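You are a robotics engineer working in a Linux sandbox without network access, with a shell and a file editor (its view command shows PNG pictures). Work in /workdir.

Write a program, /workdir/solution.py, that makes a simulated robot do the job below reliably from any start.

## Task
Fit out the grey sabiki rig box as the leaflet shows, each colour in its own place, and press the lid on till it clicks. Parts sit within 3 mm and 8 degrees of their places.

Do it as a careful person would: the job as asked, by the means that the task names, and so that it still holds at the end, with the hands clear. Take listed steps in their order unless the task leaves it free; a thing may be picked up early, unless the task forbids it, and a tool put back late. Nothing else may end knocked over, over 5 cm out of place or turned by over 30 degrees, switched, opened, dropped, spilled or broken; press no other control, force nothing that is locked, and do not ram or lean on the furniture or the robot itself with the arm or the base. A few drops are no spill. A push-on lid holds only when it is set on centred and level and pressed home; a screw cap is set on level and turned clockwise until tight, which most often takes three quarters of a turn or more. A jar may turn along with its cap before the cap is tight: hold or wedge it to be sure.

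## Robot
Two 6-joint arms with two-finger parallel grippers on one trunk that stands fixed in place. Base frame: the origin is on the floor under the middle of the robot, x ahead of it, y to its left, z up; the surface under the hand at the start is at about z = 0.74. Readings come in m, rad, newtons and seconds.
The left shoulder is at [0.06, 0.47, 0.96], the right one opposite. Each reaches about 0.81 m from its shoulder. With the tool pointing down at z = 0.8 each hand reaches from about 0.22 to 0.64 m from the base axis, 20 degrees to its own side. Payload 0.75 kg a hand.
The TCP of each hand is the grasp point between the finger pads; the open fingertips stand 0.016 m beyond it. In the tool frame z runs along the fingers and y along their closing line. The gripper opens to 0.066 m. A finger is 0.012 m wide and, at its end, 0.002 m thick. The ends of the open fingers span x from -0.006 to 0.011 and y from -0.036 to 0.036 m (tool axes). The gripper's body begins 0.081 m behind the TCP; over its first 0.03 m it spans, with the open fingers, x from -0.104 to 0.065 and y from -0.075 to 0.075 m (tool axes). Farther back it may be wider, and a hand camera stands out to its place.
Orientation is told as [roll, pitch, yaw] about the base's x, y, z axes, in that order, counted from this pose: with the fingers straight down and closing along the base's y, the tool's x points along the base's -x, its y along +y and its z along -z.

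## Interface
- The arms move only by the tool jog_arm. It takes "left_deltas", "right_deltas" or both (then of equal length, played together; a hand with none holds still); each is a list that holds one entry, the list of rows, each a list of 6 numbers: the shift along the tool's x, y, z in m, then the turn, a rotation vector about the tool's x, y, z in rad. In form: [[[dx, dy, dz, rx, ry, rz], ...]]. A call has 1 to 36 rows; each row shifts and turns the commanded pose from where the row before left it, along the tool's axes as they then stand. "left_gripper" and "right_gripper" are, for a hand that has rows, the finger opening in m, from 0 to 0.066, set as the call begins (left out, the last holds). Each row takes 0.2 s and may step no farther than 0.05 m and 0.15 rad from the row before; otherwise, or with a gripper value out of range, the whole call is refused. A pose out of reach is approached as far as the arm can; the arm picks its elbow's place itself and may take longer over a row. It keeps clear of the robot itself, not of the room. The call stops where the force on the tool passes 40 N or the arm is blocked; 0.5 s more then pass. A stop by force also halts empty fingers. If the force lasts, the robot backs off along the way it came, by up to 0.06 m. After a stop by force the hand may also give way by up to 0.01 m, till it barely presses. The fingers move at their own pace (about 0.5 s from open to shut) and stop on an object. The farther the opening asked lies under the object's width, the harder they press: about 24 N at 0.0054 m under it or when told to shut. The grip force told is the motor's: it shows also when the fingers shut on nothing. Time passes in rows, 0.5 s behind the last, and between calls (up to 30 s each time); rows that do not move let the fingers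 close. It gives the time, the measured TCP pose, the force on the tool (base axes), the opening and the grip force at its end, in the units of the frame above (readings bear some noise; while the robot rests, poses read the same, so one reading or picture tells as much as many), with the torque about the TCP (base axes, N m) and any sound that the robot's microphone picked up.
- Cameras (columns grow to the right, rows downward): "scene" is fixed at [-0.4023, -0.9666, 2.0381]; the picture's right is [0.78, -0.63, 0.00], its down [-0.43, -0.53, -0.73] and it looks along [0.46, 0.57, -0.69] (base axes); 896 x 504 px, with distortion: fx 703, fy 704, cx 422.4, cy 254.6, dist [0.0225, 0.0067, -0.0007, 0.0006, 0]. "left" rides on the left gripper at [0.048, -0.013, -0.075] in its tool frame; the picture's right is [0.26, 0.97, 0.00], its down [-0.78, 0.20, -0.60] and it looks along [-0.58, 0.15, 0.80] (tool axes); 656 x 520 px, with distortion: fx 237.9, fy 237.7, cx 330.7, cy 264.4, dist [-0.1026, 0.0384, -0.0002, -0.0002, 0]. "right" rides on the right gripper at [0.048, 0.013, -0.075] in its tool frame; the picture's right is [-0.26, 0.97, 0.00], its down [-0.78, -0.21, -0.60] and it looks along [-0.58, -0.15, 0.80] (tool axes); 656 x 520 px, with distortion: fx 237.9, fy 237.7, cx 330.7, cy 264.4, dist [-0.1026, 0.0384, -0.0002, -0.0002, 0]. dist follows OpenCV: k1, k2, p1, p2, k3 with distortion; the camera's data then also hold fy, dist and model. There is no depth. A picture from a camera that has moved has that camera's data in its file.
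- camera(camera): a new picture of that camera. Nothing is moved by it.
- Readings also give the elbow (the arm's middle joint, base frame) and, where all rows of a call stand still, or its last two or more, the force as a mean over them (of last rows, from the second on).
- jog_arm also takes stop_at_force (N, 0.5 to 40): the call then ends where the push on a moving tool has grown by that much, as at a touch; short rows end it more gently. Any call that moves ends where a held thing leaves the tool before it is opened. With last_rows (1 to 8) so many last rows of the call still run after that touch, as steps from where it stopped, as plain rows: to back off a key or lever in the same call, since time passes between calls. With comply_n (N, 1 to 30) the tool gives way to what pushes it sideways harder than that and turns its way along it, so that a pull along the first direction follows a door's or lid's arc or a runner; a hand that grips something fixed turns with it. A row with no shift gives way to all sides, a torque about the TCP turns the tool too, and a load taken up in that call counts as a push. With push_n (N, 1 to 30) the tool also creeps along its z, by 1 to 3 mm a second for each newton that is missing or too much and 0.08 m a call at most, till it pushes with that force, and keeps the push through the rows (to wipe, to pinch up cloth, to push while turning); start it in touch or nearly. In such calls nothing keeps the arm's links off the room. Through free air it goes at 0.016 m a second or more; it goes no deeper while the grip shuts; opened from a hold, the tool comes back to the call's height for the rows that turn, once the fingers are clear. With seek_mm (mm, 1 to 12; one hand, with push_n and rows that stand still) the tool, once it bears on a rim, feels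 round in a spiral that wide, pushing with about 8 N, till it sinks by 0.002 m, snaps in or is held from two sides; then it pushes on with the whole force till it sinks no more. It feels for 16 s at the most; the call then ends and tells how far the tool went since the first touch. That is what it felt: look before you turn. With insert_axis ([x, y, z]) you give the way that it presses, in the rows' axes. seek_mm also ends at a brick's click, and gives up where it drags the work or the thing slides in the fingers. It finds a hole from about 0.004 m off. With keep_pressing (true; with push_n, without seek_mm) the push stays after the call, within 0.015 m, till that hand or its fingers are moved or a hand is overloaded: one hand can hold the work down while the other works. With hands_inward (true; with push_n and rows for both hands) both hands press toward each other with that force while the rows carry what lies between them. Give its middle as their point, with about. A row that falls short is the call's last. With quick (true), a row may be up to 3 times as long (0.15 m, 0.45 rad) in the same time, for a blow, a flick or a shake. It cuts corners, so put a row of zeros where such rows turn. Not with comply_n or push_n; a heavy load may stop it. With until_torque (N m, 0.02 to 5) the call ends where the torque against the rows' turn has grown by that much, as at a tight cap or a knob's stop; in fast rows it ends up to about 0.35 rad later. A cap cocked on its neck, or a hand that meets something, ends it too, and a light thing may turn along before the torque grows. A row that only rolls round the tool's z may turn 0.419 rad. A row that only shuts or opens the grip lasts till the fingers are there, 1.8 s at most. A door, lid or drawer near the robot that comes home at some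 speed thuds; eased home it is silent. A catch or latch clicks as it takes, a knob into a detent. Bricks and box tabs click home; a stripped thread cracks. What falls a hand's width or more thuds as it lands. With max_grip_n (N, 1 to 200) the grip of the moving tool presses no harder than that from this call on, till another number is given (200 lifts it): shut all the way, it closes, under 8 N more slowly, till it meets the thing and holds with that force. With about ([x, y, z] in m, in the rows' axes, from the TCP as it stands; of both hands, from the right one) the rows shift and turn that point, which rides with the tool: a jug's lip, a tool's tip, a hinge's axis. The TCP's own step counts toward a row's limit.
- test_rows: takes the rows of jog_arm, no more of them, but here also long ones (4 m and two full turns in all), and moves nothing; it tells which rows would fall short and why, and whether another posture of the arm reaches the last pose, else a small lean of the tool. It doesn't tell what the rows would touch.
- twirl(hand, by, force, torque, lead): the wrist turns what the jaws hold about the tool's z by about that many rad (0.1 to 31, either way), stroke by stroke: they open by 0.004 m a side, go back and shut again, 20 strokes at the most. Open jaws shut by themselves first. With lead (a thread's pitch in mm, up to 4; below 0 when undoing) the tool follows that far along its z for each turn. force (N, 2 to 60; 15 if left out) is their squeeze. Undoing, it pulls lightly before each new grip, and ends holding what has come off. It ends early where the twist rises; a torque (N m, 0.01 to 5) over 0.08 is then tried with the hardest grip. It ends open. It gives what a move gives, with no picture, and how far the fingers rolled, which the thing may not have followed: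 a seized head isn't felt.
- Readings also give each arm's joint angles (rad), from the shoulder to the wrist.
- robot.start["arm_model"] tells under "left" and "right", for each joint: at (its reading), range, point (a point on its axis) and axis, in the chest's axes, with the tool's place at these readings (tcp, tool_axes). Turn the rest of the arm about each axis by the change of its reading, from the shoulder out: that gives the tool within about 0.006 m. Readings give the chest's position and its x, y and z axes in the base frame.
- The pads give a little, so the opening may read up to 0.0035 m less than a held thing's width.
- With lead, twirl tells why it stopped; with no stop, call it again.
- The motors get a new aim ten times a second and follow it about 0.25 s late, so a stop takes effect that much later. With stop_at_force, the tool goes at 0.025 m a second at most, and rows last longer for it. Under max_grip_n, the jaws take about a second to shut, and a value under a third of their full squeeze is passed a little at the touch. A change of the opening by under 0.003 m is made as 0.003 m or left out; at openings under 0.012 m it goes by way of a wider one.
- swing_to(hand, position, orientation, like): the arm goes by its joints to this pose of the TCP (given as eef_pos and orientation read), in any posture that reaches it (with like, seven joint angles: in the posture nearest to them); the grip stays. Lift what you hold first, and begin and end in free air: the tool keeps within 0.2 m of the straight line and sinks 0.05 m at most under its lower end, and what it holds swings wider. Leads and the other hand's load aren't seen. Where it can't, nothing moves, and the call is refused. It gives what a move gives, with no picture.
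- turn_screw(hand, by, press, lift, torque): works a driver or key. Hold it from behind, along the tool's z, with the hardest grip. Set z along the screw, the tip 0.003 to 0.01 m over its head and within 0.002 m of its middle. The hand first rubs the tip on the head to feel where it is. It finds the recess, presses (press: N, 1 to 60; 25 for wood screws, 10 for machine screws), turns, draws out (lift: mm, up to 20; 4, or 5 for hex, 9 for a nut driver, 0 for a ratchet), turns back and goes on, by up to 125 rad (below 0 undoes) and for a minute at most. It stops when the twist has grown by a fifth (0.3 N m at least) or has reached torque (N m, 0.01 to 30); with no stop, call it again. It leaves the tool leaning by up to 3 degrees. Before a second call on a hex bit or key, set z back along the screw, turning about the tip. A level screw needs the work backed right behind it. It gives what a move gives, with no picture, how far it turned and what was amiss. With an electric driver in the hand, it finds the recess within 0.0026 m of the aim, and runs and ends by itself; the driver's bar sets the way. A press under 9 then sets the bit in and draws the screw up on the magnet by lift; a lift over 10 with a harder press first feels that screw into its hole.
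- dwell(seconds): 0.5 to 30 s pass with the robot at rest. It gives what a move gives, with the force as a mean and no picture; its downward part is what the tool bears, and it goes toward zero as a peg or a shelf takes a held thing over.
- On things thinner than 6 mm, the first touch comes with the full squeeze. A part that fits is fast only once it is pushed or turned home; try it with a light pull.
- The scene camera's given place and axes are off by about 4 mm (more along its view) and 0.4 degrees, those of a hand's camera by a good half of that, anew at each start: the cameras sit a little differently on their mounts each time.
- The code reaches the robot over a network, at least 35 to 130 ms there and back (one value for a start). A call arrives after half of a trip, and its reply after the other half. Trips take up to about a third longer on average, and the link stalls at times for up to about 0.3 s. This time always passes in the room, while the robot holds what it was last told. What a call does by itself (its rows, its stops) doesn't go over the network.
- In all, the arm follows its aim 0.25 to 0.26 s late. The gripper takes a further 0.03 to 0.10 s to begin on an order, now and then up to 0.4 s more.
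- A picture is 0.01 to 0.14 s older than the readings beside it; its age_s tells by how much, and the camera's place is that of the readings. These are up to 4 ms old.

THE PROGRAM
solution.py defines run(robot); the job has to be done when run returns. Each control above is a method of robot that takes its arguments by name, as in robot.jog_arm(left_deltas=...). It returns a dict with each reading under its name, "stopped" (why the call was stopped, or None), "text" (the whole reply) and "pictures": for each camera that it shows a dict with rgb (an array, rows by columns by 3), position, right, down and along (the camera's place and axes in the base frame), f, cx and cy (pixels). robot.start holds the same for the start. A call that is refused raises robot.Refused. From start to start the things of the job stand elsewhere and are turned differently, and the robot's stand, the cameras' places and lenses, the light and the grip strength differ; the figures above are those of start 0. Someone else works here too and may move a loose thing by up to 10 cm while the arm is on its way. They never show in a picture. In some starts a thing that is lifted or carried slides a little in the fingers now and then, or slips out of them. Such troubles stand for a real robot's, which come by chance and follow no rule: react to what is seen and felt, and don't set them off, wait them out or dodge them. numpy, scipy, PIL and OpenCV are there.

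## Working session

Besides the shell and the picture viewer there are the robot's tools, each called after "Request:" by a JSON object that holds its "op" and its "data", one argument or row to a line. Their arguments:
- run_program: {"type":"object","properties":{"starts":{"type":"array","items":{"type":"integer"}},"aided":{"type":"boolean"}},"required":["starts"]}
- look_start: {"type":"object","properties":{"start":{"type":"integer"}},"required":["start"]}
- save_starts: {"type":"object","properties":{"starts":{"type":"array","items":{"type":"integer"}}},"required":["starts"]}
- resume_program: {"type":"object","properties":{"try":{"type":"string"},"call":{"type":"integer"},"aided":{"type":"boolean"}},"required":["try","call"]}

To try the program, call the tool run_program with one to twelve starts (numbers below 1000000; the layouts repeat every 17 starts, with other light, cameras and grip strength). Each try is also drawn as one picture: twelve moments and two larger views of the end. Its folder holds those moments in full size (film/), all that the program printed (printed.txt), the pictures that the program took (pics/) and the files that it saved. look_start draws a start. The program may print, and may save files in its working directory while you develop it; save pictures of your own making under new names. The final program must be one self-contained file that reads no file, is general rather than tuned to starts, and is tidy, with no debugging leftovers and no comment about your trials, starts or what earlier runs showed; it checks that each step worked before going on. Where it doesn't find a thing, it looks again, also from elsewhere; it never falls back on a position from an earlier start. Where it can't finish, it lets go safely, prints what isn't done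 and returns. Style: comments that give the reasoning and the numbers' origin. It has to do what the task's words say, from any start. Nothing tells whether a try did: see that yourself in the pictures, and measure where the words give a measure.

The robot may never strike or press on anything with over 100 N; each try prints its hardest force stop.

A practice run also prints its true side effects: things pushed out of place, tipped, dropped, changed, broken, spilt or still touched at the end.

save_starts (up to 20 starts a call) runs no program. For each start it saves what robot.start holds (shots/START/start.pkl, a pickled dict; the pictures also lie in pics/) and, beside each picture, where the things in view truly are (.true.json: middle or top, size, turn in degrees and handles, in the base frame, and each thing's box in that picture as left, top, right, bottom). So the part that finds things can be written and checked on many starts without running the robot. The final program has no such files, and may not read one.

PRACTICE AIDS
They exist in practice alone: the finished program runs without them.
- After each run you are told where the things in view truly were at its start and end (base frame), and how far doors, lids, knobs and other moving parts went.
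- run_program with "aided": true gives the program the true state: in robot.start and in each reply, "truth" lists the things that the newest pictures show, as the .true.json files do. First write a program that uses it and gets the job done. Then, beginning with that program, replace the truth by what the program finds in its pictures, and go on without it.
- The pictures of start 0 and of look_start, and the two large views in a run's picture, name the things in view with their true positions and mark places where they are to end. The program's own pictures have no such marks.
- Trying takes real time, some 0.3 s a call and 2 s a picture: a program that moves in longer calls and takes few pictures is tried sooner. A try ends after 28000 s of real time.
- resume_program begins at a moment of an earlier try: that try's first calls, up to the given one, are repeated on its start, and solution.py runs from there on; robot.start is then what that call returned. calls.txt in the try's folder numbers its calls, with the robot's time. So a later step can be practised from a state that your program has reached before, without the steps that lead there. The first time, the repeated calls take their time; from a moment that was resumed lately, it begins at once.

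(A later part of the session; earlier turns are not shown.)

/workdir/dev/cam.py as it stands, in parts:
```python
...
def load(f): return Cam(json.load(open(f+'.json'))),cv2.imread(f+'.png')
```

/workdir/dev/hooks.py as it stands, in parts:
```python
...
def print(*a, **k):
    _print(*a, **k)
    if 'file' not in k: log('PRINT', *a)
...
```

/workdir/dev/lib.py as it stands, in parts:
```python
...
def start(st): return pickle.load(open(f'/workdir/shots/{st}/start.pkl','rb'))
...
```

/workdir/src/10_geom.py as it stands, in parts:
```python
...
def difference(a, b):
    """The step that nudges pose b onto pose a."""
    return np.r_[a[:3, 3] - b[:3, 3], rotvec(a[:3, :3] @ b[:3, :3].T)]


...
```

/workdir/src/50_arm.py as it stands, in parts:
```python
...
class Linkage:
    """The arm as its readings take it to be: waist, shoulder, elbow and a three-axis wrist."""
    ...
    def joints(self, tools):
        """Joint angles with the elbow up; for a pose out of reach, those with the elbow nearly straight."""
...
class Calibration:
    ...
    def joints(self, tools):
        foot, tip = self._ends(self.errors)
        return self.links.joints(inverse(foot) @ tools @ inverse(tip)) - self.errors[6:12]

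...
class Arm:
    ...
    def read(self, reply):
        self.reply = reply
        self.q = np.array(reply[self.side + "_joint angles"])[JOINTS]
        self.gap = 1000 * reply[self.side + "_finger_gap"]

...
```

Request:
{"op": "run_program", "data": {
  "starts": [13,1,2,5,6,7,0,3,4,14,15,16],
  "aided": true
}}

```text
start 13: the program ran to its end; ended at 322 s after 183 calls; force stops 0; side effects: rb thickest is still touched; picture: runs/009_start13/film.png
truly, at the start (base frame, m): sinker rack middle [0.34, 0.085, 0.773], turned -90.0 degrees; thinnest pencil sinker middle [0.325, 0.24, 0.783], turned -90.0 degrees; thin pencil sinker middle [0.325, 0.32, 0.783], turned -90.0 degrees; thick pencil sinker middle [0.325, 0.2, 0.783], turned -90.0 degrees; thickest pencil sinker middle [0.325, 0.28, 0.783], turned -90.0 degrees; long divider middle [0.56, -0.24, 0.774], turned -90.0 degrees; short divider middle [0.34, -0.01, 0.775], turned -90.0 degrees; short divider middle [0.34, -0.055, 0.775], turned -90.0 degrees; green bead tube middle [0.364, -0.159, 0.781], turned 25.0 degrees; pink bead tube middle [0.388, 0.063, 0.781], turned -6.0 degrees; snap carton middle [0.365, -0.268, 0.782], turned 59.0 degrees; red rig winder middle [0.465, 0.229, 0.784], turned 0.0 degrees; orange rig winder middle [0.465, 0.331, 0.784], turned 0.0 degrees; yellow rig winder middle [0.465, 0.161, 0.784], turned 0.0 degrees; green rig winder middle [0.465, 0.297, 0.784], turned 0.0 degrees; teal rig winder middle [0.465, 0.365, 0.784], turned 0.0 degrees
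truly, at the end (base frame, m): sinker rack middle [0.448, 0.068, 0.777], turned -90.0 degrees; thinnest pencil sinker middle [0.325, 0.24, 0.783], turned -90.0 degrees; thin pencil sinker middle [0.325, 0.32, 0.783], turned -90.0 degrees; thick pencil sinker middle [0.325, 0.2, 0.783], turned -90.0 degrees; thickest pencil sinker middle [0.435, 0.028, 0.828], turned -20.0 degrees; long divider middle [0.56, -0.24, 0.774], turned -90.0 degrees; short divider middle [0.34, -0.01, 0.775], turned -90.0 degrees; short divider middle [0.34, -0.055, 0.775], turned -90.0 degrees; green bead tube middle [0.364, -0.159, 0.781], turned 25.0 degrees; pink bead tube middle [0.388, 0.063, 0.781], turned -5.0 degrees; snap carton middle [0.365, -0.268, 0.782], turned 59.0 degrees; red rig winder middle [0.465, 0.229, 0.785], turned 0.0 degrees; yellow rig winder middle [0.465, 0.161, 0.785], turned 0.0 degrees; green rig winder middle [0.465, 0.297, 0.785], turned 0.0 degrees; blue rig winder middle [0.465, 0.195, 0.785], turned 0.0 degrees; purple rig winder middle [0.465, 0.263, 0.785], turned 0.0 degrees
16 mm sinker: it does not go in
ent call last):
  File "solution.py", line 1778, in run
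    globals().get('experiment', _run)(robot)
    ~~~~~~~~~~~~~~~~~~~~~~~~~~~~~~~~~^^^^^^^
  File "solution.py", line 1794, in experiment
    if p.name in PLAN.get(_ST['start'],[]): fit(b,p)
                                            ~~~^^^^^
  File "solution.py", line 1710, in new
    r = old(*a, **k); after(r, *a, **k); return r
  File "solution.py", line 1662, in fit
    put(bench, arm, route)
    ~~~^^^^^^^^^^^^^^^^^^^
  File "solution.py", line 1652, in put
    raise Setback("it does not go in")
<run_path>.Setback: it does not go in

start 1: the simulator could not run this start; take another

start 2: the program ran to its end; ended at 539 s after 325 calls; force stops 0; side effects: rb short2 is still touched; picture: runs/009_start2/film.png
truly, at the start (base frame, m): sinker rack middle [0.328, 0.04, 0.773], turned -24.0 degrees; thinnest pencil sinker middle [0.325, 0.24, 0.783], turned -90.0 degrees; thin pencil sinker middle [0.325, 0.32, 0.783], turned -90.0 degrees; thick pencil sinker middle [0.325, 0.2, 0.783], turned -90.0 degrees; thickest pencil sinker middle [0.325, 0.28, 0.783], turned -90.0 degrees; long divider middle [0.56, -0.24, 0.774], turned -90.0 degrees; short divider middle [0.34, -0.01, 0.775], turned -90.0 degrees; short divider middle [0.34, -0.055, 0.775], turned -90.0 degrees; green bead tube middle [0.32, -0.171, 0.781], turned 0.0 degrees; pink bead tube middle [0.573, 0.06, 0.781], turned 85.0 degrees; snap carton middle [0.368, -0.157, 0.782], turned 12.0 degrees; red rig winder middle [0.465, 0.229, 0.784], turned 0.0 degrees; orange rig winder middle [0.465, 0.331, 0.784], turned 0.0 degrees; yellow rig winder middle [0.465, 0.161, 0.784], turned 0.0 degrees; green rig winder middle [0.465, 0.297, 0.784], turned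 0.0 degrees; teal rig winder middle [0.465, 0.365, 0.784], turned 0.0 degrees
truly, at the end (base frame, m): sinker rack middle [0.328, 0.04, 0.773], turned -24.0 degrees; thinnest pencil sinker middle [0.325, 0.24, 0.783], turned -90.0 degrees; thin pencil sinker middle [0.325, 0.32, 0.783], turned -90.0 degrees; thick pencil sinker middle [0.325, 0.2, 0.783], turned -90.0 degrees; thickest pencil sinker middle [0.325, 0.28, 0.783], turned -90.0 degrees; long divider middle [0.56, -0.24, 0.774], turned -90.0 degrees; short divider middle [0.449, 0.016, 0.779], turned -90.0 degrees; short divider middle [0.45, -0.06, 0.805], turned -90.0 degrees; green bead tube middle [0.32, -0.171, 0.781], turned 0.0 degrees; pink bead tube middle [0.573, 0.06, 0.781], turned 85.0 degrees; snap carton middle [0.368, -0.157, 0.782], turned 12.0 degrees; red rig winder middle [0.465, 0.229, 0.785], turned 0.0 degrees; orange rig winder middle [0.465, 0.331, 0.785], turned 0.0 degrees; yellow rig winder middle [0.465, 0.161, 0.785], turned 0.0 degrees; green rig winder middle [0.465, 0.297, 0.785], turned 0.0 degrees; teal rig winder middle [0.465, 0.365, 0.785], turned 0.0 degrees
short divider: it does not go in
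ent call last):
  File "solution.py", line 1778, in run
    globals().get('experiment', _run)(robot)
    ~~~~~~~~~~~~~~~~~~~~~~~~~~~~~~~~~^^^^^^^
  File "solution.py", line 1794, in experiment
    if p.name in PLAN.get(_ST['start'],[]): fit(b,p)
                                            ~~~^^^^^
  File "solution.py", line 1710, in new
    r = old(*a, **k); after(r, *a, **k); return r
  File "solution.py", line 1662, in fit
    put(bench, arm, route)
    ~~~^^^^^^^^^^^^^^^^^^^
  File "solution.py", line 1652, in put
    raise Setback("it does not go in")
<run_path>.Setback: it does not go in

start 5: the simulator could not run this start; take another

start 6: the program ran to its end; ended at 327 s after 159 calls; force stops 0; side effects: none; picture: runs/009_start6/film.png
truly, at the start (base frame, m): sinker rack middle [0.351, 0.075, 0.773], turned -95.0 degrees; thinnest pencil sinker middle [0.325, 0.24, 0.783], turned -90.0 degrees; thin pencil sinker middle [0.325, 0.32, 0.783], turned -90.0 degrees; thick pencil sinker middle [0.325, 0.2, 0.783], turned -90.0 degrees; thickest pencil sinker middle [0.325, 0.28, 0.783], turned -90.0 degrees; long divider middle [0.56, -0.24, 0.774], turned -90.0 degrees; short divider middle [0.34, -0.01, 0.775], turned -90.0 degrees; short divider middle [0.34, -0.055, 0.775], turned -90.0 degrees; green bead tube middle [0.606, -0.225, 0.763], turned 88.0 degrees; pink bead tube middle [0.358, -0.081, 0.781], turned 178.0 degrees; snap carton middle [0.368, -0.203, 0.782], turned -64.0 degrees; red rig winder middle [0.465, 0.229, 0.784], turned 0.0 degrees; orange rig winder middle [0.465, 0.331, 0.784], turned 0.0 degrees; yellow rig winder middle [0.465, 0.161, 0.784], turned 0.0 degrees; green rig winder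 middle [0.465, 0.297, 0.784], turned 0.0 degrees; teal rig winder middle [0.465, 0.365, 0.784], turned 0.0 degrees
truly, at the end (base frame, m): sinker rack middle [0.351, 0.075, 0.773], turned -95.0 degrees; thinnest pencil sinker middle [0.325, 0.24, 0.783], turned -90.0 degrees; thin pencil sinker middle [0.325, 0.32, 0.783], turned -90.0 degrees; thick pencil sinker middle [0.325, 0.2, 0.783], turned -90.0 degrees; thickest pencil sinker middle [0.325, 0.28, 0.783], turned -90.0 degrees; long divider middle [0.56, -0.24, 0.774], turned -90.0 degrees; short divider middle [0.34, -0.01, 0.775], turned -90.0 degrees; short divider middle [0.34, -0.055, 0.775], turned -90.0 degrees; green bead tube middle [0.606, -0.225, 0.763], turned 88.0 degrees; pink bead tube middle [0.358, -0.081, 0.781], turned 178.0 degrees; snap carton middle [0.368, -0.203, 0.782], turned -64.0 degrees; red rig winder middle [0.5, 0.1, 0.789], turned 0.0 degrees; orange rig winder middle [0.465, 0.331, 0.784], turned 0.0 degrees; yellow rig winder middle [0.465, 0.161, 0.784], turned 0.0 degrees; green rig winder middle [0.502, 0.01, 0.789], turned 0.0 degrees; teal rig winder middle [0.465, 0.365, 0.784], turned 0.0 degrees

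start 7: the program did not end by itself; ended at 54 s after 29 calls; force stops 0; side effects: none; picture: runs/009_start7/film.png
truly, at the start (base frame, m): sinker rack middle [0.388, 0.02, 0.773], turned 92.0 degrees; thinnest pencil sinker middle [0.325, 0.24, 0.783], turned -90.0 degrees; thin pencil sinker middle [0.325, 0.32, 0.783], turned -90.0 degrees; thick pencil sinker middle [0.325, 0.2, 0.783], turned -90.0 degrees; thickest pencil sinker middle [0.325, 0.28, 0.783], turned -90.0 degrees; long divider middle [0.56, -0.24, 0.774], turned -90.0 degrees; short divider middle [0.34, -0.01, 0.775], turned -90.0 degrees; short divider middle [0.34, -0.055, 0.775], turned -90.0 degrees; green bead tube middle [0.317, -0.097, 0.781], turned -87.0 degrees; pink bead tube middle [0.357, -0.115, 0.781], turned -143.0 degrees; snap carton middle [0.351, -0.248, 0.782], turned -155.0 degrees; red rig winder middle [0.465, 0.229, 0.784], turned 0.0 degrees; orange rig winder middle [0.465, 0.331, 0.784], turned 0.0 degrees; yellow rig winder middle [0.465, 0.161, 0.784], turned 0.0 degrees; green rig winder middle [0.465, 0.297, 0.784], turned 0.0 degrees; teal rig winder middle [0.465, 0.365, 0.784], turned 0.0 degrees
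truly, at the end (base frame, m): sinker rack middle [0.388, 0.02, 0.773], turned 92.0 degrees; thinnest pencil sinker middle [0.325, 0.24, 0.783], turned -90.0 degrees; thin pencil sinker middle [0.325, 0.32, 0.783], turned -90.0 degrees; thick pencil sinker middle [0.325, 0.2, 0.783], turned -90.0 degrees; thickest pencil sinker middle [0.325, 0.28, 0.783], turned -90.0 degrees; long divider middle [0.56, -0.24, 0.774], turned -90.0 degrees; short divider middle [0.34, -0.01, 0.775], turned -90.0 degrees; short divider middle [0.34, -0.055, 0.775], turned -90.0 degrees; green bead tube middle [0.317, -0.097, 0.781], turned -87.0 degrees; pink bead tube middle [0.357, -0.115, 0.781], turned -143.0 degrees; snap carton middle [0.351, -0.248, 0.782], turned -155.0 degrees; red rig winder middle [0.465, 0.229, 0.784], turned 0.0 degrees; orange rig winder middle [0.465, 0.331, 0.784], turned 0.0 degrees; yellow rig winder middle [0.465, 0.161, 0.784], turned 0.0 degrees; green rig winder middle [0.465, 0.297, 0.784], turned 0.0 degrees; teal rig winder middle [0.465, 0.365, 0.784], turned 0.0 degrees

start 0: the program ran to its end; ended at 163 s after 85 calls; force stops 0; side effects: none; picture: runs/009_start0/film.png
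truly, at the start (base frame, m): sinker rack middle [0.323, 0.031, 0.773], turned 87.0 degrees; thinnest pencil sinker middle [0.325, 0.19, 0.783], turned -90.0 degrees; thin pencil sinker middle [0.325, 0.27, 0.783], turned -90.0 degrees; thick pencil sinker middle [0.325, 0.15, 0.783], turned -90.0 degrees; thickest pencil sinker middle [0.325, 0.23, 0.783], turned -90.0 degrees; long divider middle [0.56, -0.29, 0.774], turned -90.0 degrees; short divider middle [0.34, -0.06, 0.775], turned -90.0 degrees; short divider middle [0.34, -0.105, 0.775], turned -90.0 degrees; green bead tube middle [0.562, -0.157, 0.781], turned 79.0 degrees; pink bead tube middle [0.343, -0.268, 0.781], turned -171.0 degrees; snap carton middle [0.64, -0.294, 0.754], turned 102.0 degrees; red rig winder middle [0.465, 0.179, 0.784], turned 0.0 degrees; orange rig winder middle [0.465, 0.281, 0.784], turned 0.0 degrees; yellow rig winder middle [0.465, 0.111, 0.784], turned 0.0 degrees; green rig winder middle [0.465, 0.247, 0.784], turned 0.0 degrees; teal rig winder middle [0.465, 0.315, 0.784], turned 0.0 degrees
truly, at the end (base frame, m): sinker rack middle [0.448, 0.018, 0.777], turned -90.0 degrees; thinnest pencil sinker middle [0.325, 0.19, 0.783], turned -90.0 degrees; thin pencil sinker middle [0.325, 0.27, 0.783], turned -90.0 degrees; thick pencil sinker middle [0.325, 0.15, 0.783], turned -90.0 degrees; thickest pencil sinker middle [0.325, 0.23, 0.783], turned -90.0 degrees; long divider middle [0.56, -0.29, 0.774], turned -90.0 degrees; short divider middle [0.34, -0.06, 0.775], turned -90.0 degrees; short divider middle [0.34, -0.105, 0.775], turned -90.0 degrees; green bead tube middle [0.562, -0.157, 0.781], turned 79.0 degrees; pink bead tube middle [0.343, -0.268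, 0.781], turned -171.0 degrees; snap carton middle [0.64, -0.294, 0.754], turned 102.0 degrees; red rig winder middle [0.465, 0.179, 0.785], turned 0.0 degrees; orange rig winder middle [0.465, 0.281, 0.785], turned 0.0 degrees; yellow rig winder middle [0.465, 0.111, 0.785], turned 0.0 degrees; green rig winder middle [0.465, 0.247, 0.785], turned 0.0 degrees; teal rig winder middle [0.465, 0.315, 0.785], turned 0.0 degrees

start 3: the program did not end by itself; ended at 56 s after 31 calls; force stops 0; side effects: none; picture: runs/009_start3/film.png
truly, at the start (base frame, m): sinker rack middle [0.318, 0.052, 0.773], turned 171.0 degrees; thinnest pencil sinker middle [0.325, 0.24, 0.783], turned -90.0 degrees; thin pencil sinker middle [0.325, 0.32, 0.783], turned -90.0 degrees; thick pencil sinker middle [0.325, 0.2, 0.783], turned -90.0 degrees; thickest pencil sinker middle [0.325, 0.28, 0.783], turned -90.0 degrees; long divider middle [0.56, -0.24, 0.774], turned -90.0 degrees; short divider middle [0.34, -0.01, 0.775], turned -90.0 degrees; short divider middle [0.34, -0.055, 0.775], turned -90.0 degrees; green bead tube middle [0.615, -0.215, 0.751], turned 71.0 degrees; pink bead tube middle [0.388, -0.086, 0.781], turned 53.0 degrees; snap carton middle [0.33, -0.114, 0.782], turned -69.0 degrees; red rig winder middle [0.465, 0.229, 0.784], turned 0.0 degrees; orange rig winder middle [0.465, 0.331, 0.784], turned 0.0 degrees; yellow rig winder middle [0.465, 0.161, 0.784], turned 0.0 degrees; green rig winder middle [0.465, 0.297, 0.784], turned 0.0 degrees; teal rig winder middle [0.465, 0.365, 0.784], turned 0.0 degrees
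truly, at the end (base frame, m): sinker rack middle [0.318, 0.052, 0.773], turned 171.0 degrees; thinnest pencil sinker middle [0.325, 0.24, 0.783], turned -90.0 degrees; thin pencil sinker middle [0.325, 0.32, 0.783], turned -90.0 degrees; thick pencil sinker middle [0.325, 0.2, 0.783], turned -90.0 degrees; thickest pencil sinker middle [0.325, 0.28, 0.783], turned -90.0 degrees; long divider middle [0.56, -0.24, 0.774], turned -90.0 degrees; short divider middle [0.34, -0.01, 0.775], turned -90.0 degrees; short divider middle [0.34, -0.055, 0.775], turned -90.0 degrees; green bead tube middle [0.615, -0.215, 0.751], turned 71.0 degrees; pink bead tube middle [0.388, -0.086, 0.781], turned 53.0 degrees; snap carton middle [0.33, -0.114, 0.782], turned -69.0 degrees; red rig winder middle [0.465, 0.229, 0.784], turned 0.0 degrees; orange rig winder middle [0.465, 0.331, 0.784], turned 0.0 degrees; yellow rig winder middle [0.465, 0.161, 0.784], turned 0.0 degrees; green rig winder middle [0.465, 0.297, 0.784], turned 0.0 degrees; teal rig winder middle [0.465, 0.365, 0.784], turned 0.0 degrees

start 4: the program ran to its end; ended at 112 s after 55 calls; force stops 0; side effects: rb snaps is still touched; picture: runs/009_start4/film.png
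truly, at the start (base frame, m): sinker rack middle [0.327, 0.063, 0.773], turned -177.0 degrees; thinnest pencil sinker middle [0.325, 0.24, 0.783], turned -90.0 degrees; thin pencil sinker middle [0.325, 0.32, 0.783], turned -90.0 degrees; thick pencil sinker middle [0.325, 0.2, 0.783], turned -90.0 degrees; thickest pencil sinker middle [0.325, 0.28, 0.783], turned -90.0 degrees; long divider middle [0.56, -0.24, 0.774], turned -90.0 degrees; short divider middle [0.34, -0.01, 0.775], turned -90.0 degrees; short divider middle [0.34, -0.055, 0.775], turned -90.0 degrees; green bead tube middle [0.611, -0.258, 0.763], turned -140.0 degrees; pink bead tube middle [0.61, -0.077, 0.751], turned -72.0 degrees; snap carton middle [0.316, -0.241, 0.782], turned -24.0 degrees; red rig winder middle [0.465, 0.229, 0.784], turned 0.0 degrees; orange rig winder middle [0.465, 0.331, 0.784], turned 0.0 degrees; yellow rig winder middle [0.465, 0.161, 0.784], turned 0.0 degrees; green rig winder middle [0.465, 0.297, 0.784], turned 0.0 degrees; teal rig winder middle [0.465, 0.365, 0.784], turned 0.0 degrees
truly, at the end (base frame, m): sinker rack middle [0.327, 0.063, 0.773], turned -177.0 degrees; thinnest pencil sinker middle [0.325, 0.24, 0.783], turned -90.0 degrees; thin pencil sinker middle [0.325, 0.32, 0.783], turned -90.0 degrees; thick pencil sinker middle [0.325, 0.2, 0.783], turned -90.0 degrees; thickest pencil sinker middle [0.325, 0.28, 0.783], turned -90.0 degrees; long divider middle [0.56, -0.24, 0.774], turned -90.0 degrees; short divider middle [0.34, -0.01, 0.775], turned -90.0 degrees; short divider middle [0.34, -0.055, 0.775], turned -90.0 degrees; green bead tube middle [0.611, -0.258, 0.763], turned -140.0 degrees; pink bead tube middle [0.61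, -0.077, 0.751], turned -72.0 degrees; snap carton middle [0.46, -0.084, 0.807], turned -86.0 degrees; red rig winder middle [0.465, 0.229, 0.784], turned 0.0 degrees; orange rig winder middle [0.465, 0.331, 0.784], turned 0.0 degrees; yellow rig winder middle [0.465, 0.161, 0.784], turned 0.0 degrees; green rig winder middle [0.465, 0.297, 0.784], turned 0.0 degrees; teal rig winder middle [0.465, 0.365, 0.784], turned 0.0 degrees
snap carton: it does not go in
ent call last):
  File "solution.py", line 1778, in run
    globals().get('experiment', _run)(robot)
    ~~~~~~~~~~~~~~~~~~~~~~~~~~~~~~~~~^^^^^^^
  File "solution.py", line 1794, in experiment
    if p.name in PLAN.get(_ST['start'],[]): fit(b,p)
                                            ~~~^^^^^
  File "solution.py", line 1710, in new
    r = old(*a, **k); after(r, *a, **k); return r
  File "solution.py", line 1662, in fit
    put(bench, arm, route)
    ~~~^^^^^^^^^^^^^^^^^^^
  File "solution.py", line 1652, in put
    raise Setback("it does not go in")
<run_path>.Setback: it does not go in

start 14: the program ran to its end; ended at 288 s after 130 calls; force stops 0; side effects: none; picture: runs/009_start14/film.png
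truly, at the start (base frame, m): sinker rack middle [0.34, 0.085, 0.773], turned -90.0 degrees; thinnest pencil sinker middle [0.325, 0.24, 0.783], turned -90.0 degrees; thin pencil sinker middle [0.325, 0.32, 0.783], turned -90.0 degrees; thick pencil sinker middle [0.325, 0.2, 0.783], turned -90.0 degrees; thickest pencil sinker middle [0.325, 0.28, 0.783], turned -90.0 degrees; long divider middle [0.56, -0.24, 0.774], turned -90.0 degrees; short divider middle [0.34, -0.01, 0.775], turned -90.0 degrees; short divider middle [0.34, -0.055, 0.775], turned -90.0 degrees; green bead tube middle [0.335, -0.133, 0.781], turned 31.0 degrees; pink bead tube middle [0.384, 0.087, 0.781], turned 61.0 degrees; snap carton middle [0.341, -0.087, 0.782], turned 94.0 degrees; red rig winder middle [0.465, 0.229, 0.784], turned 0.0 degrees; orange rig winder middle [0.465, 0.331, 0.784], turned 0.0 degrees; yellow rig winder middle [0.465, 0.161, 0.784], turned 0.0 degrees; green rig winder middle [0.465, 0.297, 0.784], turned 0.0 degrees; teal rig winder middle [0.465, 0.365, 0.784], turned 0.0 degrees
truly, at the end (base frame, m): sinker rack middle [0.34, 0.085, 0.773], turned -90.0 degrees; thinnest pencil sinker middle [0.325, 0.24, 0.783], turned -90.0 degrees; thin pencil sinker middle [0.325, 0.32, 0.783], turned -90.0 degrees; thick pencil sinker middle [0.325, 0.2, 0.783], turned -90.0 degrees; thickest pencil sinker middle [0.325, 0.28, 0.783], turned -90.0 degrees; long divider middle [0.56, -0.24, 0.774], turned -90.0 degrees; short divider middle [0.34, -0.01, 0.775], turned -90.0 degrees; short divider middle [0.34, -0.055, 0.775], turned -90.0 degrees; green bead tube middle [0.335, -0.133, 0.781], turned 31.0 degrees; pink bead tube middle [0.384, 0.087, 0.781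], turned 61.0 degrees; snap carton middle [0.341, -0.087, 0.782], turned 94.0 degrees; red rig winder middle [0.465, 0.229, 0.785], turned 0.0 degrees; orange rig winder middle [0.465, 0.331, 0.785], turned 0.0 degrees; yellow rig winder middle [0.465, 0.161, 0.785], turned 0.0 degrees; green rig winder middle [0.465, 0.297, 0.785], turned 0.0 degrees; teal rig winder middle [0.465, 0.365, 0.785], turned 0.0 degrees

start 15: the program ran to its end; ended at 230 s after 104 calls; force stops 0; side effects: none; picture: runs/009_start15/film.png
truly, at the start (base frame, m): sinker rack middle [0.39, 0.135, 0.773], turned -90.0 degrees; thinnest pencil sinker middle [0.375, 0.29, 0.783], turned -90.0 degrees; thin pencil sinker middle [0.375, 0.37, 0.783], turned -90.0 degrees; thick pencil sinker middle [0.375, 0.25, 0.783], turned -90.0 degrees; thickest pencil sinker middle [0.375, 0.33, 0.783], turned -90.0 degrees; long divider middle [0.61, -0.19, 0.774], turned -90.0 degrees; short divider middle [0.39, 0.04, 0.775], turned -90.0 degrees; short divider middle [0.39, -0.005, 0.775], turned -90.0 degrees; green bead tube middle [0.419, -0.093, 0.781], turned -19.0 degrees; pink bead tube middle [0.447, 0.073, 0.781], turned 91.0 degrees; snap carton middle [0.418, -0.145, 0.782], turned -167.0 degrees; red rig winder middle [0.515, 0.279, 0.784], turned 0.0 degrees; orange rig winder middle [0.515, 0.381, 0.784], turned 0.0 degrees; yellow rig winder middle [0.515, 0.211, 0.784], turned 0.0 degrees; green rig winder middle [0.515, 0.347, 0.784], turned 0.0 degrees; teal rig winder middle [0.515, 0.415, 0.784], turned 0.0 degrees
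truly, at the end (base frame, m): sinker rack middle [0.39, 0.135, 0.773], turned -90.0 degrees; thinnest pencil sinker middle [0.375, 0.29, 0.783], turned -90.0 degrees; thin pencil sinker middle [0.375, 0.37, 0.783], turned -90.0 degrees; thick pencil sinker middle [0.375, 0.25, 0.783], turned -90.0 degrees; thickest pencil sinker middle [0.375, 0.33, 0.783], turned -90.0 degrees; long divider middle [0.519, 0.06, 0.778], turned -90.0 degrees; short divider middle [0.39, 0.04, 0.775], turned -90.0 degrees; short divider middle [0.39, -0.005, 0.775], turned -90.0 degrees; green bead tube middle [0.419, -0.093, 0.781], turned -19.0 degrees; pink bead tube middle [0.447, 0.073, 0.781], turned 91.0 degrees; snap carton middle [0.418, -0.145, 0.782], turned -167.0 degrees; red rig winder middle [0.515, 0.279, 0.785], turned 0.0 degrees; orange rig winder middle [0.515, 0.381, 0.785], turned 0.0 degrees; yellow rig winder middle [0.515, 0.211, 0.785], turned 0.0 degrees; green rig winder middle [0.515, 0.347, 0.785], turned 0.0 degrees; teal rig winder middle [0.515, 0.415, 0.785], turned 0.0 degrees

start 16: the program ran to its end; ended at 132 s after 59 calls; force stops 0; side effects: none; picture: runs/009_start16/film.png
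truly, at the start (base frame, m): sinker rack middle [0.34, 0.085, 0.773], turned -90.0 degrees; thinnest pencil sinker middle [0.325, 0.24, 0.783], turned -90.0 degrees; thin pencil sinker middle [0.325, 0.32, 0.783], turned -90.0 degrees; thick pencil sinker middle [0.325, 0.2, 0.783], turned -90.0 degrees; thickest pencil sinker middle [0.325, 0.28, 0.783], turned -90.0 degrees; long divider middle [0.56, -0.24, 0.774], turned -90.0 degrees; short divider middle [0.34, -0.01, 0.775], turned -90.0 degrees; short divider middle [0.34, -0.055, 0.775], turned -90.0 degrees; green bead tube middle [0.615, -0.144, 0.751], turned 100.0 degrees; pink bead tube middle [0.358, -0.108, 0.781], turned 129.0 degrees; snap carton middle [0.356, -0.222, 0.782], turned -123.0 degrees; red rig winder middle [0.465, 0.229, 0.784], turned 0.0 degrees; orange rig winder middle [0.465, 0.331, 0.784], turned 0.0 degrees; yellow rig winder middle [0.465, 0.161, 0.784], turned 0.0 degrees; green rig winder middle [0.465, 0.297, 0.784], turned 0.0 degrees; teal rig winder middle [0.465, 0.365, 0.784], turned 0.0 degrees
truly, at the end (base frame, m): sinker rack middle [0.34, 0.085, 0.773], turned -90.0 degrees; thinnest pencil sinker middle [0.325, 0.24, 0.783], turned -90.0 degrees; thin pencil sinker middle [0.325, 0.32, 0.783], turned -90.0 degrees; thick pencil sinker middle [0.325, 0.2, 0.783], turned -90.0 degrees; thickest pencil sinker middle [0.325, 0.28, 0.783], turned -90.0 degrees; long divider middle [0.56, -0.24, 0.774], turned -90.0 degrees; short divider middle [0.34, -0.01, 0.775], turned -90.0 degrees; short divider middle [0.34, -0.055, 0.775], turned -90.0 degrees; green bead tube middle [0.615, -0.144, 0.751], turned 100.0 degrees; pink bead tube middle [0.358, -0.108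, 0.781], turned 129.0 degrees; snap carton middle [0.356, -0.222, 0.782], turned -123.0 degrees; red rig winder middle [0.465, 0.229, 0.784], turned 0.0 degrees; orange rig winder middle [0.465, 0.331, 0.784], turned 0.0 degrees; yellow rig winder middle [0.465, 0.161, 0.784], turned 0.0 degrees; green rig winder middle [0.465, 0.297, 0.784], turned 0.0 degrees; teal rig winder middle [0.465, 0.365, 0.784], turned 0.0 degrees
```

```bash
cd /workdir; ls runs/009_start7; tail -3 runs/009_start7/log.txt | cut -c1-200; cat runs/009_start7/printed.txt | tail; cut -c1-420 runs/009_start13/log.txt | head -5; cut -c1-170 runs/009_start13/log.txt | sed -n '6,112p'
```

```text
calls.txt
film
film.png
log.txt
pics
printed.txt
solution.py
  27   50.5    look r score 0.74 news (0.6 -0.7 0.6 | -0.5 -0.1 -0.0)
  27   50.5    see lid True 0.61/460 0.61/460 moved (-0.3 0.3 -0.3 | 0.2 -0.2 0.0) at [ -25.3 -254.7   22.7]
  28   53.1     shift r at [ -26.2 -246.3   80.4] off (-0.7 0.8 -1.3 | -0.4 0.0 -0.8) lag [-3  2  1  4  3 -2] F [0.8, 1.2, 1.3] 
   1    3.3 first swing_to ['stopped', 'text', 't', 'left_eef_pos', 'left_orientation', 'left_force', 'left_moment', 'left_finger_gap', 'left_finger_force', 'left_joint angles', 'left_elbow', 'right_eef_pos', 'right_orientation', 'right_force', 'right_moment', 'right_finger_gap', 'right_finger_force', 'right_joint angles', 'right_elbow', 'chest position', 'chest axes', 'truth', 'pictures'] t: 3.3
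left_eef_pos: [0.4183, 0.2882, 1.011]
left_orientation: [0.007, 0.014, -0.004]
left_force: [1.1, -1.1, -0.4]
left_moment: [-0.02, -0.01, 0.01]
left_finger_gap: 0.066
left_finger_force: 0.0
left_joint angles: [0.469, 0.162, 0.0, 1.527, 0.0, 1.47, 0.464]
left_elbow: [0.1561, 0.422, 1.246]
right_eef_pos: [0.3, -0.3294, 0.9951]
right_orientation: [-0.01, 0.017, 0.002]
right_force: [2.8, 1.6, 0.1]
right_moment: [-0.05, 0.02, 0.0]
right_finger_gap: 0.066
right_finger_force: 0.0
right_joint angles: [0.531, -0.227, 0.0, 2.035, 0.0, 1.353, 0.527]
right_elbow: [0.052, -0.4749, 1.2657]
chest position: [0.0001, -0.0, 0.9599]
chest axes: [[1.0, 0.0, 0.0], [0.0, 1.0, 0.0], [0.0, 0.0, 1.0]]
   3   15.3 first jog_arm ['stopped', 'text', 't', 'left_eef_pos', 'left_orientation', 'left_force', 'left_mean force', 'left_moment', 'left_finger_gap', 'left_finger_for
left_eef_pos: [0.2998, 0.3307, 0.9943]
left_orientation: [0.01, 0.018, 0.0]
left_force: [2.5, -0.6, 0.0]
left_mean force: [1.52, -0.82, 0.34]
left_moment: [0.02, 0.06, 0.0]
left_finger_gap: 0.066
left_finger_force: 0.1
left_joint angles: [0.525, -0.229, 0.0, 2.04, 0.0, 1.351, 0.524]
left_elbow: [0.0511, 0.475, 1.266]
right_eef_pos: [0.2993, -0.3305, 0.9944]
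right_orientation: [-0.012, 0.016, 0.002]
right_force: [1.6, 1.6, 0.0]
right_mean force: [1.18, 0.74, 0.22]
right_moment: [0.03, 0.04, -0.02]
right_finger_gap: 0.0204
right_finger_force: 0.1
right_joint angles: [0.529, -0.229, 0.0, 2.04, -0.002, 1.351, 0.527]
right_elbow: [0.0509, -0.4751, 1.266]
right joints allow a turn about the tool's z of: [2.443, -3.491]
chest position: [0.0001, -0.0, 0.9599]
chest axes: [[1.0, 0.0, 0.0], [0.0, 1.0, 0.0], [0.0, 0.0, 1.0]]
   3   15.3     fingers r 20.0 -> 20.4 N 0.1 {}
   4   15.3 first camera ['stopped', 'text', 'taken', 'truth', 'pictures'] taken
   5   17.0     fingers r 66.0 -> 66.0 N 0.0 {}
   6   17.0 mount right [ 47.83  11.59 -75.93]
   7   18.5     fingers l 20.0 -> 19.9 N 0.0 {}
   9   20.1     fingers l 66.0 -> 65.5 N 0.0 {}
  10   20.1 mount left [ 45.26 -12.15 -75.48]
  11   22.8   travel l [-55. 212. 220.] z [ 0.  0. -1.] q [ 0.62  0.3   1.48 -0.    1.39  0.61] off (-3.7 2.5 -13.3 | 1.3 1.4 -0.4) gap 65.5
  12   22.8    look l score 0.63 news (-10.2 -4.5 3.0 | -4.0 1.8 -1.0)
  13   25.6   travel l [ 19. 262. 133.] z [ 0.09  0.   -1.  ] q [ 0.46  0.46  1.5  -0.12  1.11  0.52] off (-1.5 2.9 -2.6 | 0.1 0.2 0.3) gap 65.5
  14   25.6    look l score 0.47 news (-2.5 2.8 0.0 | 0.3 0.1 0.1)
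  14   25.6 winders True [('pur', 253), ('blu', 185), ('tea', 355), ('gre', 287), ('yel', 151), ('ora', 321), ('red', 219)]
  15   30.9   travel l [-184.  317.  240.] z [-0.03 -0.07 -1.  ] q [ 0.53 -0.26  2.03 -0.01  1.35  0.53] off (0.6 1.2 4.0 | -0.0 -0.7 0.0) gap 65.5
  16   33.1   travel r [ -87. -262.  220.] z [ 0.  0. -1.] q [ 0.59  0.13  1.71 -0.01  1.33  0.59] off (-3.2 -2.8 -10.8 | -0.9 1.2 0.1) gap 66.0
  17   33.1    look r score 0.75 news (-14.4 4.4 3.6 | 3.3 -3.3 -3.2)
  18   36.2   travel r [   9. -262.  225.] z [ 0.17  0.   -0.98] q [ 0.5   0.4   1.31 -0.11  1.38  0.46] off (-1.7 -0.8 -4.4 | -0.5 0.9 0.1) gap 66.0
  19   36.2    look r score 0.79 news (1.7 1.5 -2.4 | 0.1 -0.1 0.5)
  20   39.6   travel r [   3. -232.  189.] z [ 0.71  0.   -0.71] q [ 0.7   0.23  1.86 -0.93  0.68  1.31] off (-1.8 -0.7 -4.1 | -0.1 0.4 0.2) gap 66.0
  21   39.6    look r score 0.76 news (-0.8 1.6 2.6 | 0.3 0.0 0.3)
  22   43.1   travel r [  5. -42. 199.] z [ 0.64  0.   -0.77] q [ 0.96  0.73  0.95 -0.65  1.19  1.1 ] off (-0.2 0.8 -0.7 | -0.2 -0.0 -0.1) gap 66.0
  23   43.1    look r score 0.85 news (3.7 0.2 3.5 | -0.1 -0.0 -0.1)
  24   45.9   travel r [-136.  -12.  225.] z [ 0.26  0.   -0.97] q [ 1.09  0.65  0.85 -0.26  1.59  1.05] off (-0.4 -0.0 5.6 | 0.1 -0.3 0.1) gap 66.0
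  25   45.9    look r score 0.73 news (0.1 -0.6 0.2 | -0.1 -0.0 -0.0)
  25   45.9  pick sinker rack ('left', np.int64(0), np.float64(29.8)) cost 0.03
  26   49.5   travel r [-183. -331.  242.] z [ 0.06  0.06 -1.  ] q [ 0.53 -0.27  2.06  0.    1.34  0.53] off (-3.1 -2.9 2.0 | 0.5 -0.9 -0.4) gap 66.0
  27   55.4   travel l [-140.   71.   74.] z [ 0.  0. -1.] q [ 0.98  0.61  1.48 -0.07  1.08 -0.56] off (-3.0 2.3 -8.0 | 0.8 0.7 0.2) gap 43.7
  28   55.4    look l score 0.72 news (-3.0 2.5 -3.7 | 0.5 0.1 0.1)
  28   55.4    see sinker rack True 0.88/357 0.88/357 moved (-0.2 -0.4 -0.4 | 0.2 0.3 -0.0) at [-140.2   74.6   14.6]
  29   88.5     shift l at [-139.4   71.5   49.5] off (0.7 0.8 -0.9 | 0.3 -0.1 0.3) lag [ 2  7 13 -6  8 10] F [-2.0, 2.9, 1.4] 
  30   90.1     shift l at [-141.3   69.3   51.2] off (-1.2 -1.3 0.9 | 0.4 0.1 0.1) lag [-2 17 10 -5  2  5] F [0.6, 1.0, 0.3] 
  31   91.5     shift l at [-139.3   72.4   49. ] off (0.8 1.8 -1.4 | 0.4 0.1 0.1) lag [ 1 26 -2 -4  5  6] F [1.2, -3.7, -0.9] 
  32   92.7     shift l at [-140.5   70.8   48.4] off (-0.4 0.1 -1.9 | 0.1 -0.1 0.1) lag [-4 21 -1 -4  5  0] F [1.2, -1.5, 0.2] 
  33   94.0     shift l at [-139.8   69.8   50.7] off (0.3 -0.9 0.4 | 0.2 -0.1 -0.0) lag [ 3 17 12 -5 -3  7] F [-1.5, 2.2, -1.0] 
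  34   94.0    look l score 0.69 news (0.8 0.3 0.3 | 0.0 0.0 0.1)
  34   94.0    see sinker rack True 0.80/356 0.80/356 moved (-0.2 -0.1 -0.2 | -0.2 0.8 -0.0) at [-140.4   74.5   14.4]
  35   97.1     shift l at [-140.1   72.2   34.9] off (-0.1 1.5 -1.0 | 0.2 0.3 0.0) lag [ 0  8 -5 -2  9  3] F [0.1, -0.6, 2.0] T
  36   98.4     shift l at [-139.9   71.4   35.5] off (0.1 0.7 -0.4 | 0.5 0.6 0.1) lag [-6  7 12 -1  1 -1] F [-1.8, 2.8, -0.7] 
  37  100.3     fingers l 0.0 -> 29.3 N 33.3 {'max_grip_n': 200}
  38  100.3    look l score 0.68 news (0.3 0.1 -0.3 | -0.0 -0.0 -0.0)
  38  100.3    see sinker rack True 0.73/327 moved (-1.1 -0.5 0.3 | -0.2 1.1 -0.2) at [-141.5   74.    14.7]
  39  103.6     shift l at [-141.3   70.9   54.3] off (-0.5 -0.0 1.1 | -0.3 -0.1 0.0) lag [-4 35 18 -1 -6 -1] F [0.0, -0.1, -3.3] T
  39  103.6  berth (array([-31.5,  58. ,  17. ]), np.True_)
  40  108.0   travel l [-29.  55.  76.] z [ 0.    0.01 -1.  ] q [ 0.83  0.92  0.87 -0.08  1.37 -0.71] off (-0.7 1.6 -3.0 | 0.2 0.3 -0.2) gap 29.3
  41  108.0    look l score 0.78 news (0.4 0.6 1.3 | -0.0 0.1 0.1)
  41  108.0    load True 0.79/327 0.79/327 moved(tool) (0.3 -0.1 -0.5 | 0.2 0.4 0.1) at [-29.8  60.6  54.3]
  42  110.8     shift l at [-31.2  54.5  58.7] off (-2.0 -0.2 -2.9 | 0.7 0.5 0.1) lag [-3  9  2  0  4 -6] F [0.9, -0.6, 0.9] 
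  43  112.1     shift l at [-29.2  55.5  59.9] off (0.1 0.8 -1.6 | -0.0 0.1 0.1) lag [ 1 43  5  0  1  0] F [4.5, -4.2, -2.5] 
  44  113.5     shift l at [-28.2  54.5  63.4] off (1.1 -0.2 1.9 | -0.2 -0.0 0.1) lag [-6 33 15  0 -3 -7] F [0.2, 0.5, -1.6] 
  45  114.7     shift l at [-29.   53.7  63.4] off (0.3 -1.0 1.8 | -0.2 -0.1 -0.1) lag [-5 41 -5  0  6 -9] F [5.0, -4.9, -1.6] 
  46  116.3     shift l at [-30.6  55.4  59.9] off (-1.3 0.7 -1.7 | 0.0 0.2 0.1) lag [-5  7  6  3  1 -8] F [-0.9, 1.8, 0.1] 
  47  116.3    look l score 0.70 news (-0.8 -0.1 -0.7 | 0.1 0.1 0.1)
  47  116.3    load True 0.80/327 0.80/327 moved(tool) (0.1 -0.1 -0.1 | 0.2 0.0 0.0) at [-31.5  58.7  39.3]
  48  118.6     shift l at [-27.7  55.1  63.3] off (1.6 0.5 1.9 | 0.4 0.6 0.1) lag [-2  7 15  2 -1 -2] F [-4.2, 4.2, -1.0] 
  49  119.9     shift l at [-32.7  53.1  59. ] off (-3.4 -1.6 -2.5 | -0.0 0.2 0.0) lag [-3 41  7  6  1 -3] F [5.2, -5.7, -1.6] 
  50  121.2     shift l at [-27.1  56.2  62.2] off (2.2 1.5 0.7 | -0.2 0.1 0.3) lag [-2 30 22  5 -7  3] F [-0.4, 1.1, -1.4] 
  51  122.8     shift l at [-32.7  54.   59.3] off (-3.5 -0.6 -2.2 | 0.5 0.0 -0.3) lag [  0   6  14  -1 -10   0] F [-0.8, 1.6, 0.7] 
  52  124.2     shift l at [-26.   55.9  62.6] off (3.2 1.3 1.1 | -0.1 -0.0 -0.1) lag [-1 10 18 -1 -2 -3] F [-3.2, 4.1, -0.1] 
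  53  124.2    look l score 0.71 news (0.1 0.3 -0.3 | 0.1 0.1 0.1)
  53  124.2    load True 0.81/326 0.81/326 moved(tool) (0.0 -0.0 -0.0 | -0.1 0.2 -0.0) at [-26.   59.6  42.3]
  54  126.5     shift l at [-31.1  52.4  61.8] off (-1.9 -2.3 0.4 | 0.3 0.0 -0.2) lag [-2 30  3  0 -4 -5] F [3.8, -2.4, -1.3] 
  55  127.8     shift l at [-28.6  55.5  61.3] off (0.6 0.8 -0.2 | 0.4 0.1 0.1) lag [ 2 30  4 -1 -3  3] F [2.0, -3.4, -1.7] 
  56  129.4     shift l at [-30.9  53.9  61.3] off (-1.7 -0.8 -0.2 | 0.5 0.2 -0.2) lag [-1 26  9  0 -2 -5] F [0.3, 1.1, -1.6] 
  57  130.7     shift l at [-28.1  55.   62.7] off (1.1 0.3 1.3 | 0.3 0.0 0.1) lag [ 3 15 18 -1 -3  3] F [-3.3, 4.0, -0.3] 
  58  132.0     shift l at [-30.2  53.   62.7] off (-0.9 -1.6 1.3 | 0.3 0.0 -0.2) lag [-1 31 -1  0 -1 -4] F [2.4, -3.1, -1.4] 
  59  132.0    look l score 0.74 news (0.5 0.3 0.6 | 0.0 -0.1 0.1)
  59  132.0    load True 0.81/327 0.81/327 moved(tool) (-0.0 0.0 0.1 | 0.1 -0.0 -0.0) at [-29.7  56.8  43.3]
  60  134.3     shift l at [-27.5  56.3  63.2] off (1.8 1.6 1.7 | 0.4 0.1 0.2) lag [ 1 30  1 -1  0  3] F [2.9, -3.5, -0.6] 
  61  135.6     shift l at [-28.9  53.7  62.6] off (0.3 -1.0 1.1 | 0.2 -0.1 0.1) lag [-4 23 -3  0  5 -5] F [2.1, -2.3, -0.5] 
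  62  137.5     shift l at [-29.2  54.   62. ] off (0.1 -0.7 0.5 | 0.2 -0.1 0.1) lag [-3 25 -4  0  5 -4] F [2.2, -1.5, -1.0] 
  63  138.7     shift l at [-29.8  56.   60. ] off (-0.5 1.3 -1.5 | 0.6 0.1 0.0) lag [ 2 29  2 -2  2  1] F [2.7, -3.1, -1.7] 
  64  140.0     shift l at [-28.6  53.9  63.2] off (0.7 -0.8 1.7 | 0.2 -0.2 -0.0) lag [-4 14 13 -2 -2 -6] F [-3.0, 3.1, 0.2] 
```

```bash
cd /workdir; free -m; for s in 0 2 4 6 13 14 15 16; do awk -v s=$s '{if ($2+0>0 && $1+0>0){ if ($2-p>9) printf "start %s call %s jump %.0f; ", s,$1,$2-p; p=$2}}' runs/009_start$s/log.txt; done; echo; /usr/bin/time -v python3 dev/fake.py 13 2>&1 | grep -E "Maximum res|Elapsed"; python3 -c "import matplotlib; print(matplotlib.__version__)"
cat > tmp/p1.py <<'E'
exec(open('dev/lib.py').read())
def sends(run,st):
    R=pickle.load(open(f'runs/{run}_start{st}/rec.pkl','rb'));S=start(st);L={h:Linkage(S,h) for h in('left','right')};out=[]
    for r in R['sends']:
        l=L[r['side']];r['c0']=l.joints(r['a0']);r['c']=l.joints(r['aims']);r['st']=st;out.append(r)
    return out
if __name__=='__main__':
  D=sends('009',13)
  for r in D[22:62]:
    f=lambda v:' '.join('%4.0f'%x for x in v*1e3)
    print(r['n'],len(r['aims']),'%.1f'%(r['t']-r['t0']),'dcmd',f(r['c'][-1]-r['c0']),'| dq',f(r['q']-r['q0']),'| lag',f(r['q']-r['c'][-1]),'| turn %.0f'%(1e3*np.linalg.norm(difference(r['aims'][-1],r['a0'])[3:])))
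E
python3 tmp/p1.py
```

```text
               total        used        free      shared  buff/cache   available
Mem:            3984         298        3740          13         140        3686
Swap:              0           0           0
start 0 call 3 jump 10; start 0 call 18 jump 13; start 0 call 40 jump 10; start 2 call 3 jump 11; start 2 call 35 jump 33; start 4 call 3 jump 13; start 4 call 26 jump 16; start 6 call 3 jump 13; start 6 call 29 jump 61; start 13 call 3 jump 12; start 13 call 29 jump 33; start 14 call 3 jump 12; start 14 call 29 jump 61; start 14 call 93 jump 10; start 14 call 95 jump 10; start 15 call 3 jump 12; start 15 call 35 jump 61; start 16 call 3 jump 12; start 16 call 18 jump 16; start 16 call 35 jump 10; 
39 5 3.3 dcmd    0  -66   -9    2   43   -1 | dq    0  -38   -2    0   35    1 | lag   -4   35   18   -1   -6   -1 | turn 32
40 17 4.4 dcmd -140  297 -566  -33  295 -117 | dq -136  271 -584  -33  308 -122 | lag    1    9    1   -1    6   -5 | turn 58
42 3 2.8 dcmd    9   22    9   -0  -30   11 | dq    6   21   12   -0  -34   11 | lag   -3    9    2   -0    4   -6 | turn 0
43 2 1.3 dcmd   -9  -46   16    3  -18  -11 | dq   -5  -12   19    3  -21   -6 | lag    1   43    5   -0    1   -0 | turn 47
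44 2 1.4 dcmd    8   10  -22   -0   12    7 | dq    0    0  -12    0    9    0 | lag   -6   33   15   -0   -3   -7 | turn 0
45 2 1.2 dcmd    1  -11   23   -0  -13    2 | dq    2   -2    4    0   -4    0 | lag   -5   41   -5   -0    6   -9 | turn 0
46 2 1.6 dcmd    0   35    2   -3   -0    1 | dq    0    0   12    0   -5    2 | lag   -5    7    6    3    1   -8 | turn 36
48 2 2.3 dcmd   -8   14  -50    1   35  -11 | dq   -5   14  -41   -0   33   -7 | lag   -2    7   15    2   -1   -2 | turn 0
49 2 1.3 dcmd   10  -48   50   -4  -40   10 | dq    9  -14   42    0  -38    9 | lag   -3   41    7    6    1   -3 | turn 39
50 2 1.3 dcmd  -12   10  -24    1   13  -13 | dq  -11   -1   -9    0    5   -7 | lag   -2   30   22    5   -7    3 | turn 0
51 2 1.6 dcmd   11   24   18   -3    1    8 | dq   13    0   10   -9   -2    5 | lag   -0    6   14   -1  -10   -0 | turn 42
52 2 1.4 dcmd  -12    1  -25    6    2   -8 | dq  -13    5  -21    6    9  -11 | lag   -1   10   18   -1   -2   -3 | turn 23
54 2 2.3 dcmd   11  -20   17   -0    4   11 | dq   11   -1    3    0    0    8 | lag   -2   30    3   -0   -4   -5 | turn 0
55 2 1.3 dcmd  -10   -0    1    0   -1  -10 | dq   -7    0    2    0    0   -2 | lag    2   30    4   -1   -3    3 | turn 0
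56 2 1.6 dcmd    8    4   -4   -0    1    8 | dq    5    0    0    0    2    0 | lag   -1   26    9   -0   -2   -5 | turn 0
57 2 1.3 dcmd   -9   11  -14    0    3  -10 | dq   -5    0   -5    0    1   -1 | lag    3   15   18   -1   -3    3 | turn 0
58 2 1.3 dcmd    8  -16   19   -0   -2    9 | dq    5    0    0    0    0    1 | lag   -1   31   -1   -0   -1   -4 | turn 0
60 2 2.3 dcmd   -9   -1    1    0   -1   -9 | dq   -7   -2    4    1   -1   -2 | lag    1   30    1   -1   -0    3 | turn 0
61 2 1.3 dcmd   10    7    6   -0  -12   11 | dq    5    0    2    0   -7    3 | lag   -4   23   -3   -0    5   -5 | turn 0
62 2 1.9 dcmd   -1   -2    3    0   -1   -1 | dq    0    0    2    0   -1    0 | lag   -3   25   -4   -0    5   -4 | turn 0
63 2 1.2 dcmd   -6   -5    1    0    3   -6 | dq   -1    0    7   -2    0   -2 | lag    2   29    2   -2    2    1 | turn 0
64 2 1.3 dcmd    8   16  -23   -0    8    7 | dq    1    0  -11    0    3    0 | lag   -4   14   13   -2   -2   -6 | turn 0
66 2 2.4 dcmd   -7  -21   20    0    1   -8 | dq   -1   -1    3   -1    1   -1 | lag    3   35   -4   -2   -1    1 | turn 0
67 2 1.3 dcmd   -0   -1    0    0    0   -0 | dq    0    0    2    0    0    0 | lag    3   35   -2   -3   -2    2 | turn 0
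68 2 1.7 dcmd    4    9    3   -0  -12    5 | dq   -1   -2    3    0   -4    0 | lag   -1   24   -2   -2    7   -3 | turn 0
69 2 1.3 dcmd    3    3  -11    0    8    2 | dq    1    2    0    0    0    0 | lag   -3   23    8   -2   -1   -5 | turn 0
70 2 2.5 dcmd   -0    7   -9    0    2   -1 | dq    0    0   -7    0    2    0 | lag   -3   16   11   -2   -1   -5 | turn 0
72 4 2.6 dcmd   -2   -5   43   -1  -38    1 | dq    0   -2   33   -0  -34   -0 | lag   -1   18    0   -2    3   -6 | turn 0
73 3 2.0 dcmd    8  -18   11   -0    8    7 | dq    4    0    8    0    2    6 | lag   -5   37   -3   -2   -2   -7 | turn 0
74 3 1.4 dcmd   -9   32   14    8  -32  -13 | dq   -2    7   12    7  -26   -4 | lag    3   12   -5   -2    4    2 | turn 17
75 3 1.5 dcmd   -2   23  -43    0   20   -4 | dq   -2   19  -24    0   14   -2 | lag    3    8   13   -3   -2    4 | turn 0
76 2 1.5 dcmd    0    0    0    0    0    0 | dq   -3    0   -2    0    3   -1 | lag    0    8   11   -3    1    3 | turn 0
77 5 1.9 dcmd    0  -62  -18   -0   49    0 | dq    0  -29  -17    0   45   -4 | lag    0   42   13   -3   -3   -1 | turn 32
79 20 6.5 dcmd -190 -781 1356   34 -666  571 | dq -190 -823 1353   32 -670  575 | lag    1    1    4   -3   -3    3 | turn 756
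81 4 2.5 dcmd   12   67   17   -8  -83   21 | dq    8   65   16   -5  -82   17 | lag   -4   -1    3   -1   -1   -2 | turn 0
83 5 3.0 dcmd   -1   56   11   -5  -67    5 | dq   -0   59    5   -4  -58    4 | lag   -3    2   -2    1    8   -3 | turn 0
84 2 1.5 dcmd    0    0    0    0    0    0 | dq    0    0    2    2   -2    0 | lag   -3    2   -0    3    6   -3 | turn 0
86 5 2.6 dcmd   -0  -85  -33   -0   80    2 | dq   -1  -61  -18   -1   70    0 | lag   -3   26   14    1   -4   -5 | turn 39
87 23 5.5 dcmd  219  751 -1370  -17  678  221 | dq  218  728 -1372  -17  679  222 | lag   -4    3   12    1   -3   -4 | turn 54
89 3 2.8 dcmd  -10  -67  110    6 -119  -11 | dq   -4  -29   96    0 -112    1 | lag    3   42   -1   -6    5    7 | turn 76Traceback (most recent call last):
  File "<string>", line 1, in <module>
    import matplotlib; print(matplotlib.__version__)
    ^^^^^^^^^^^^^^^^^
ModuleNotFoundError: No module named 'matplotlib'
```

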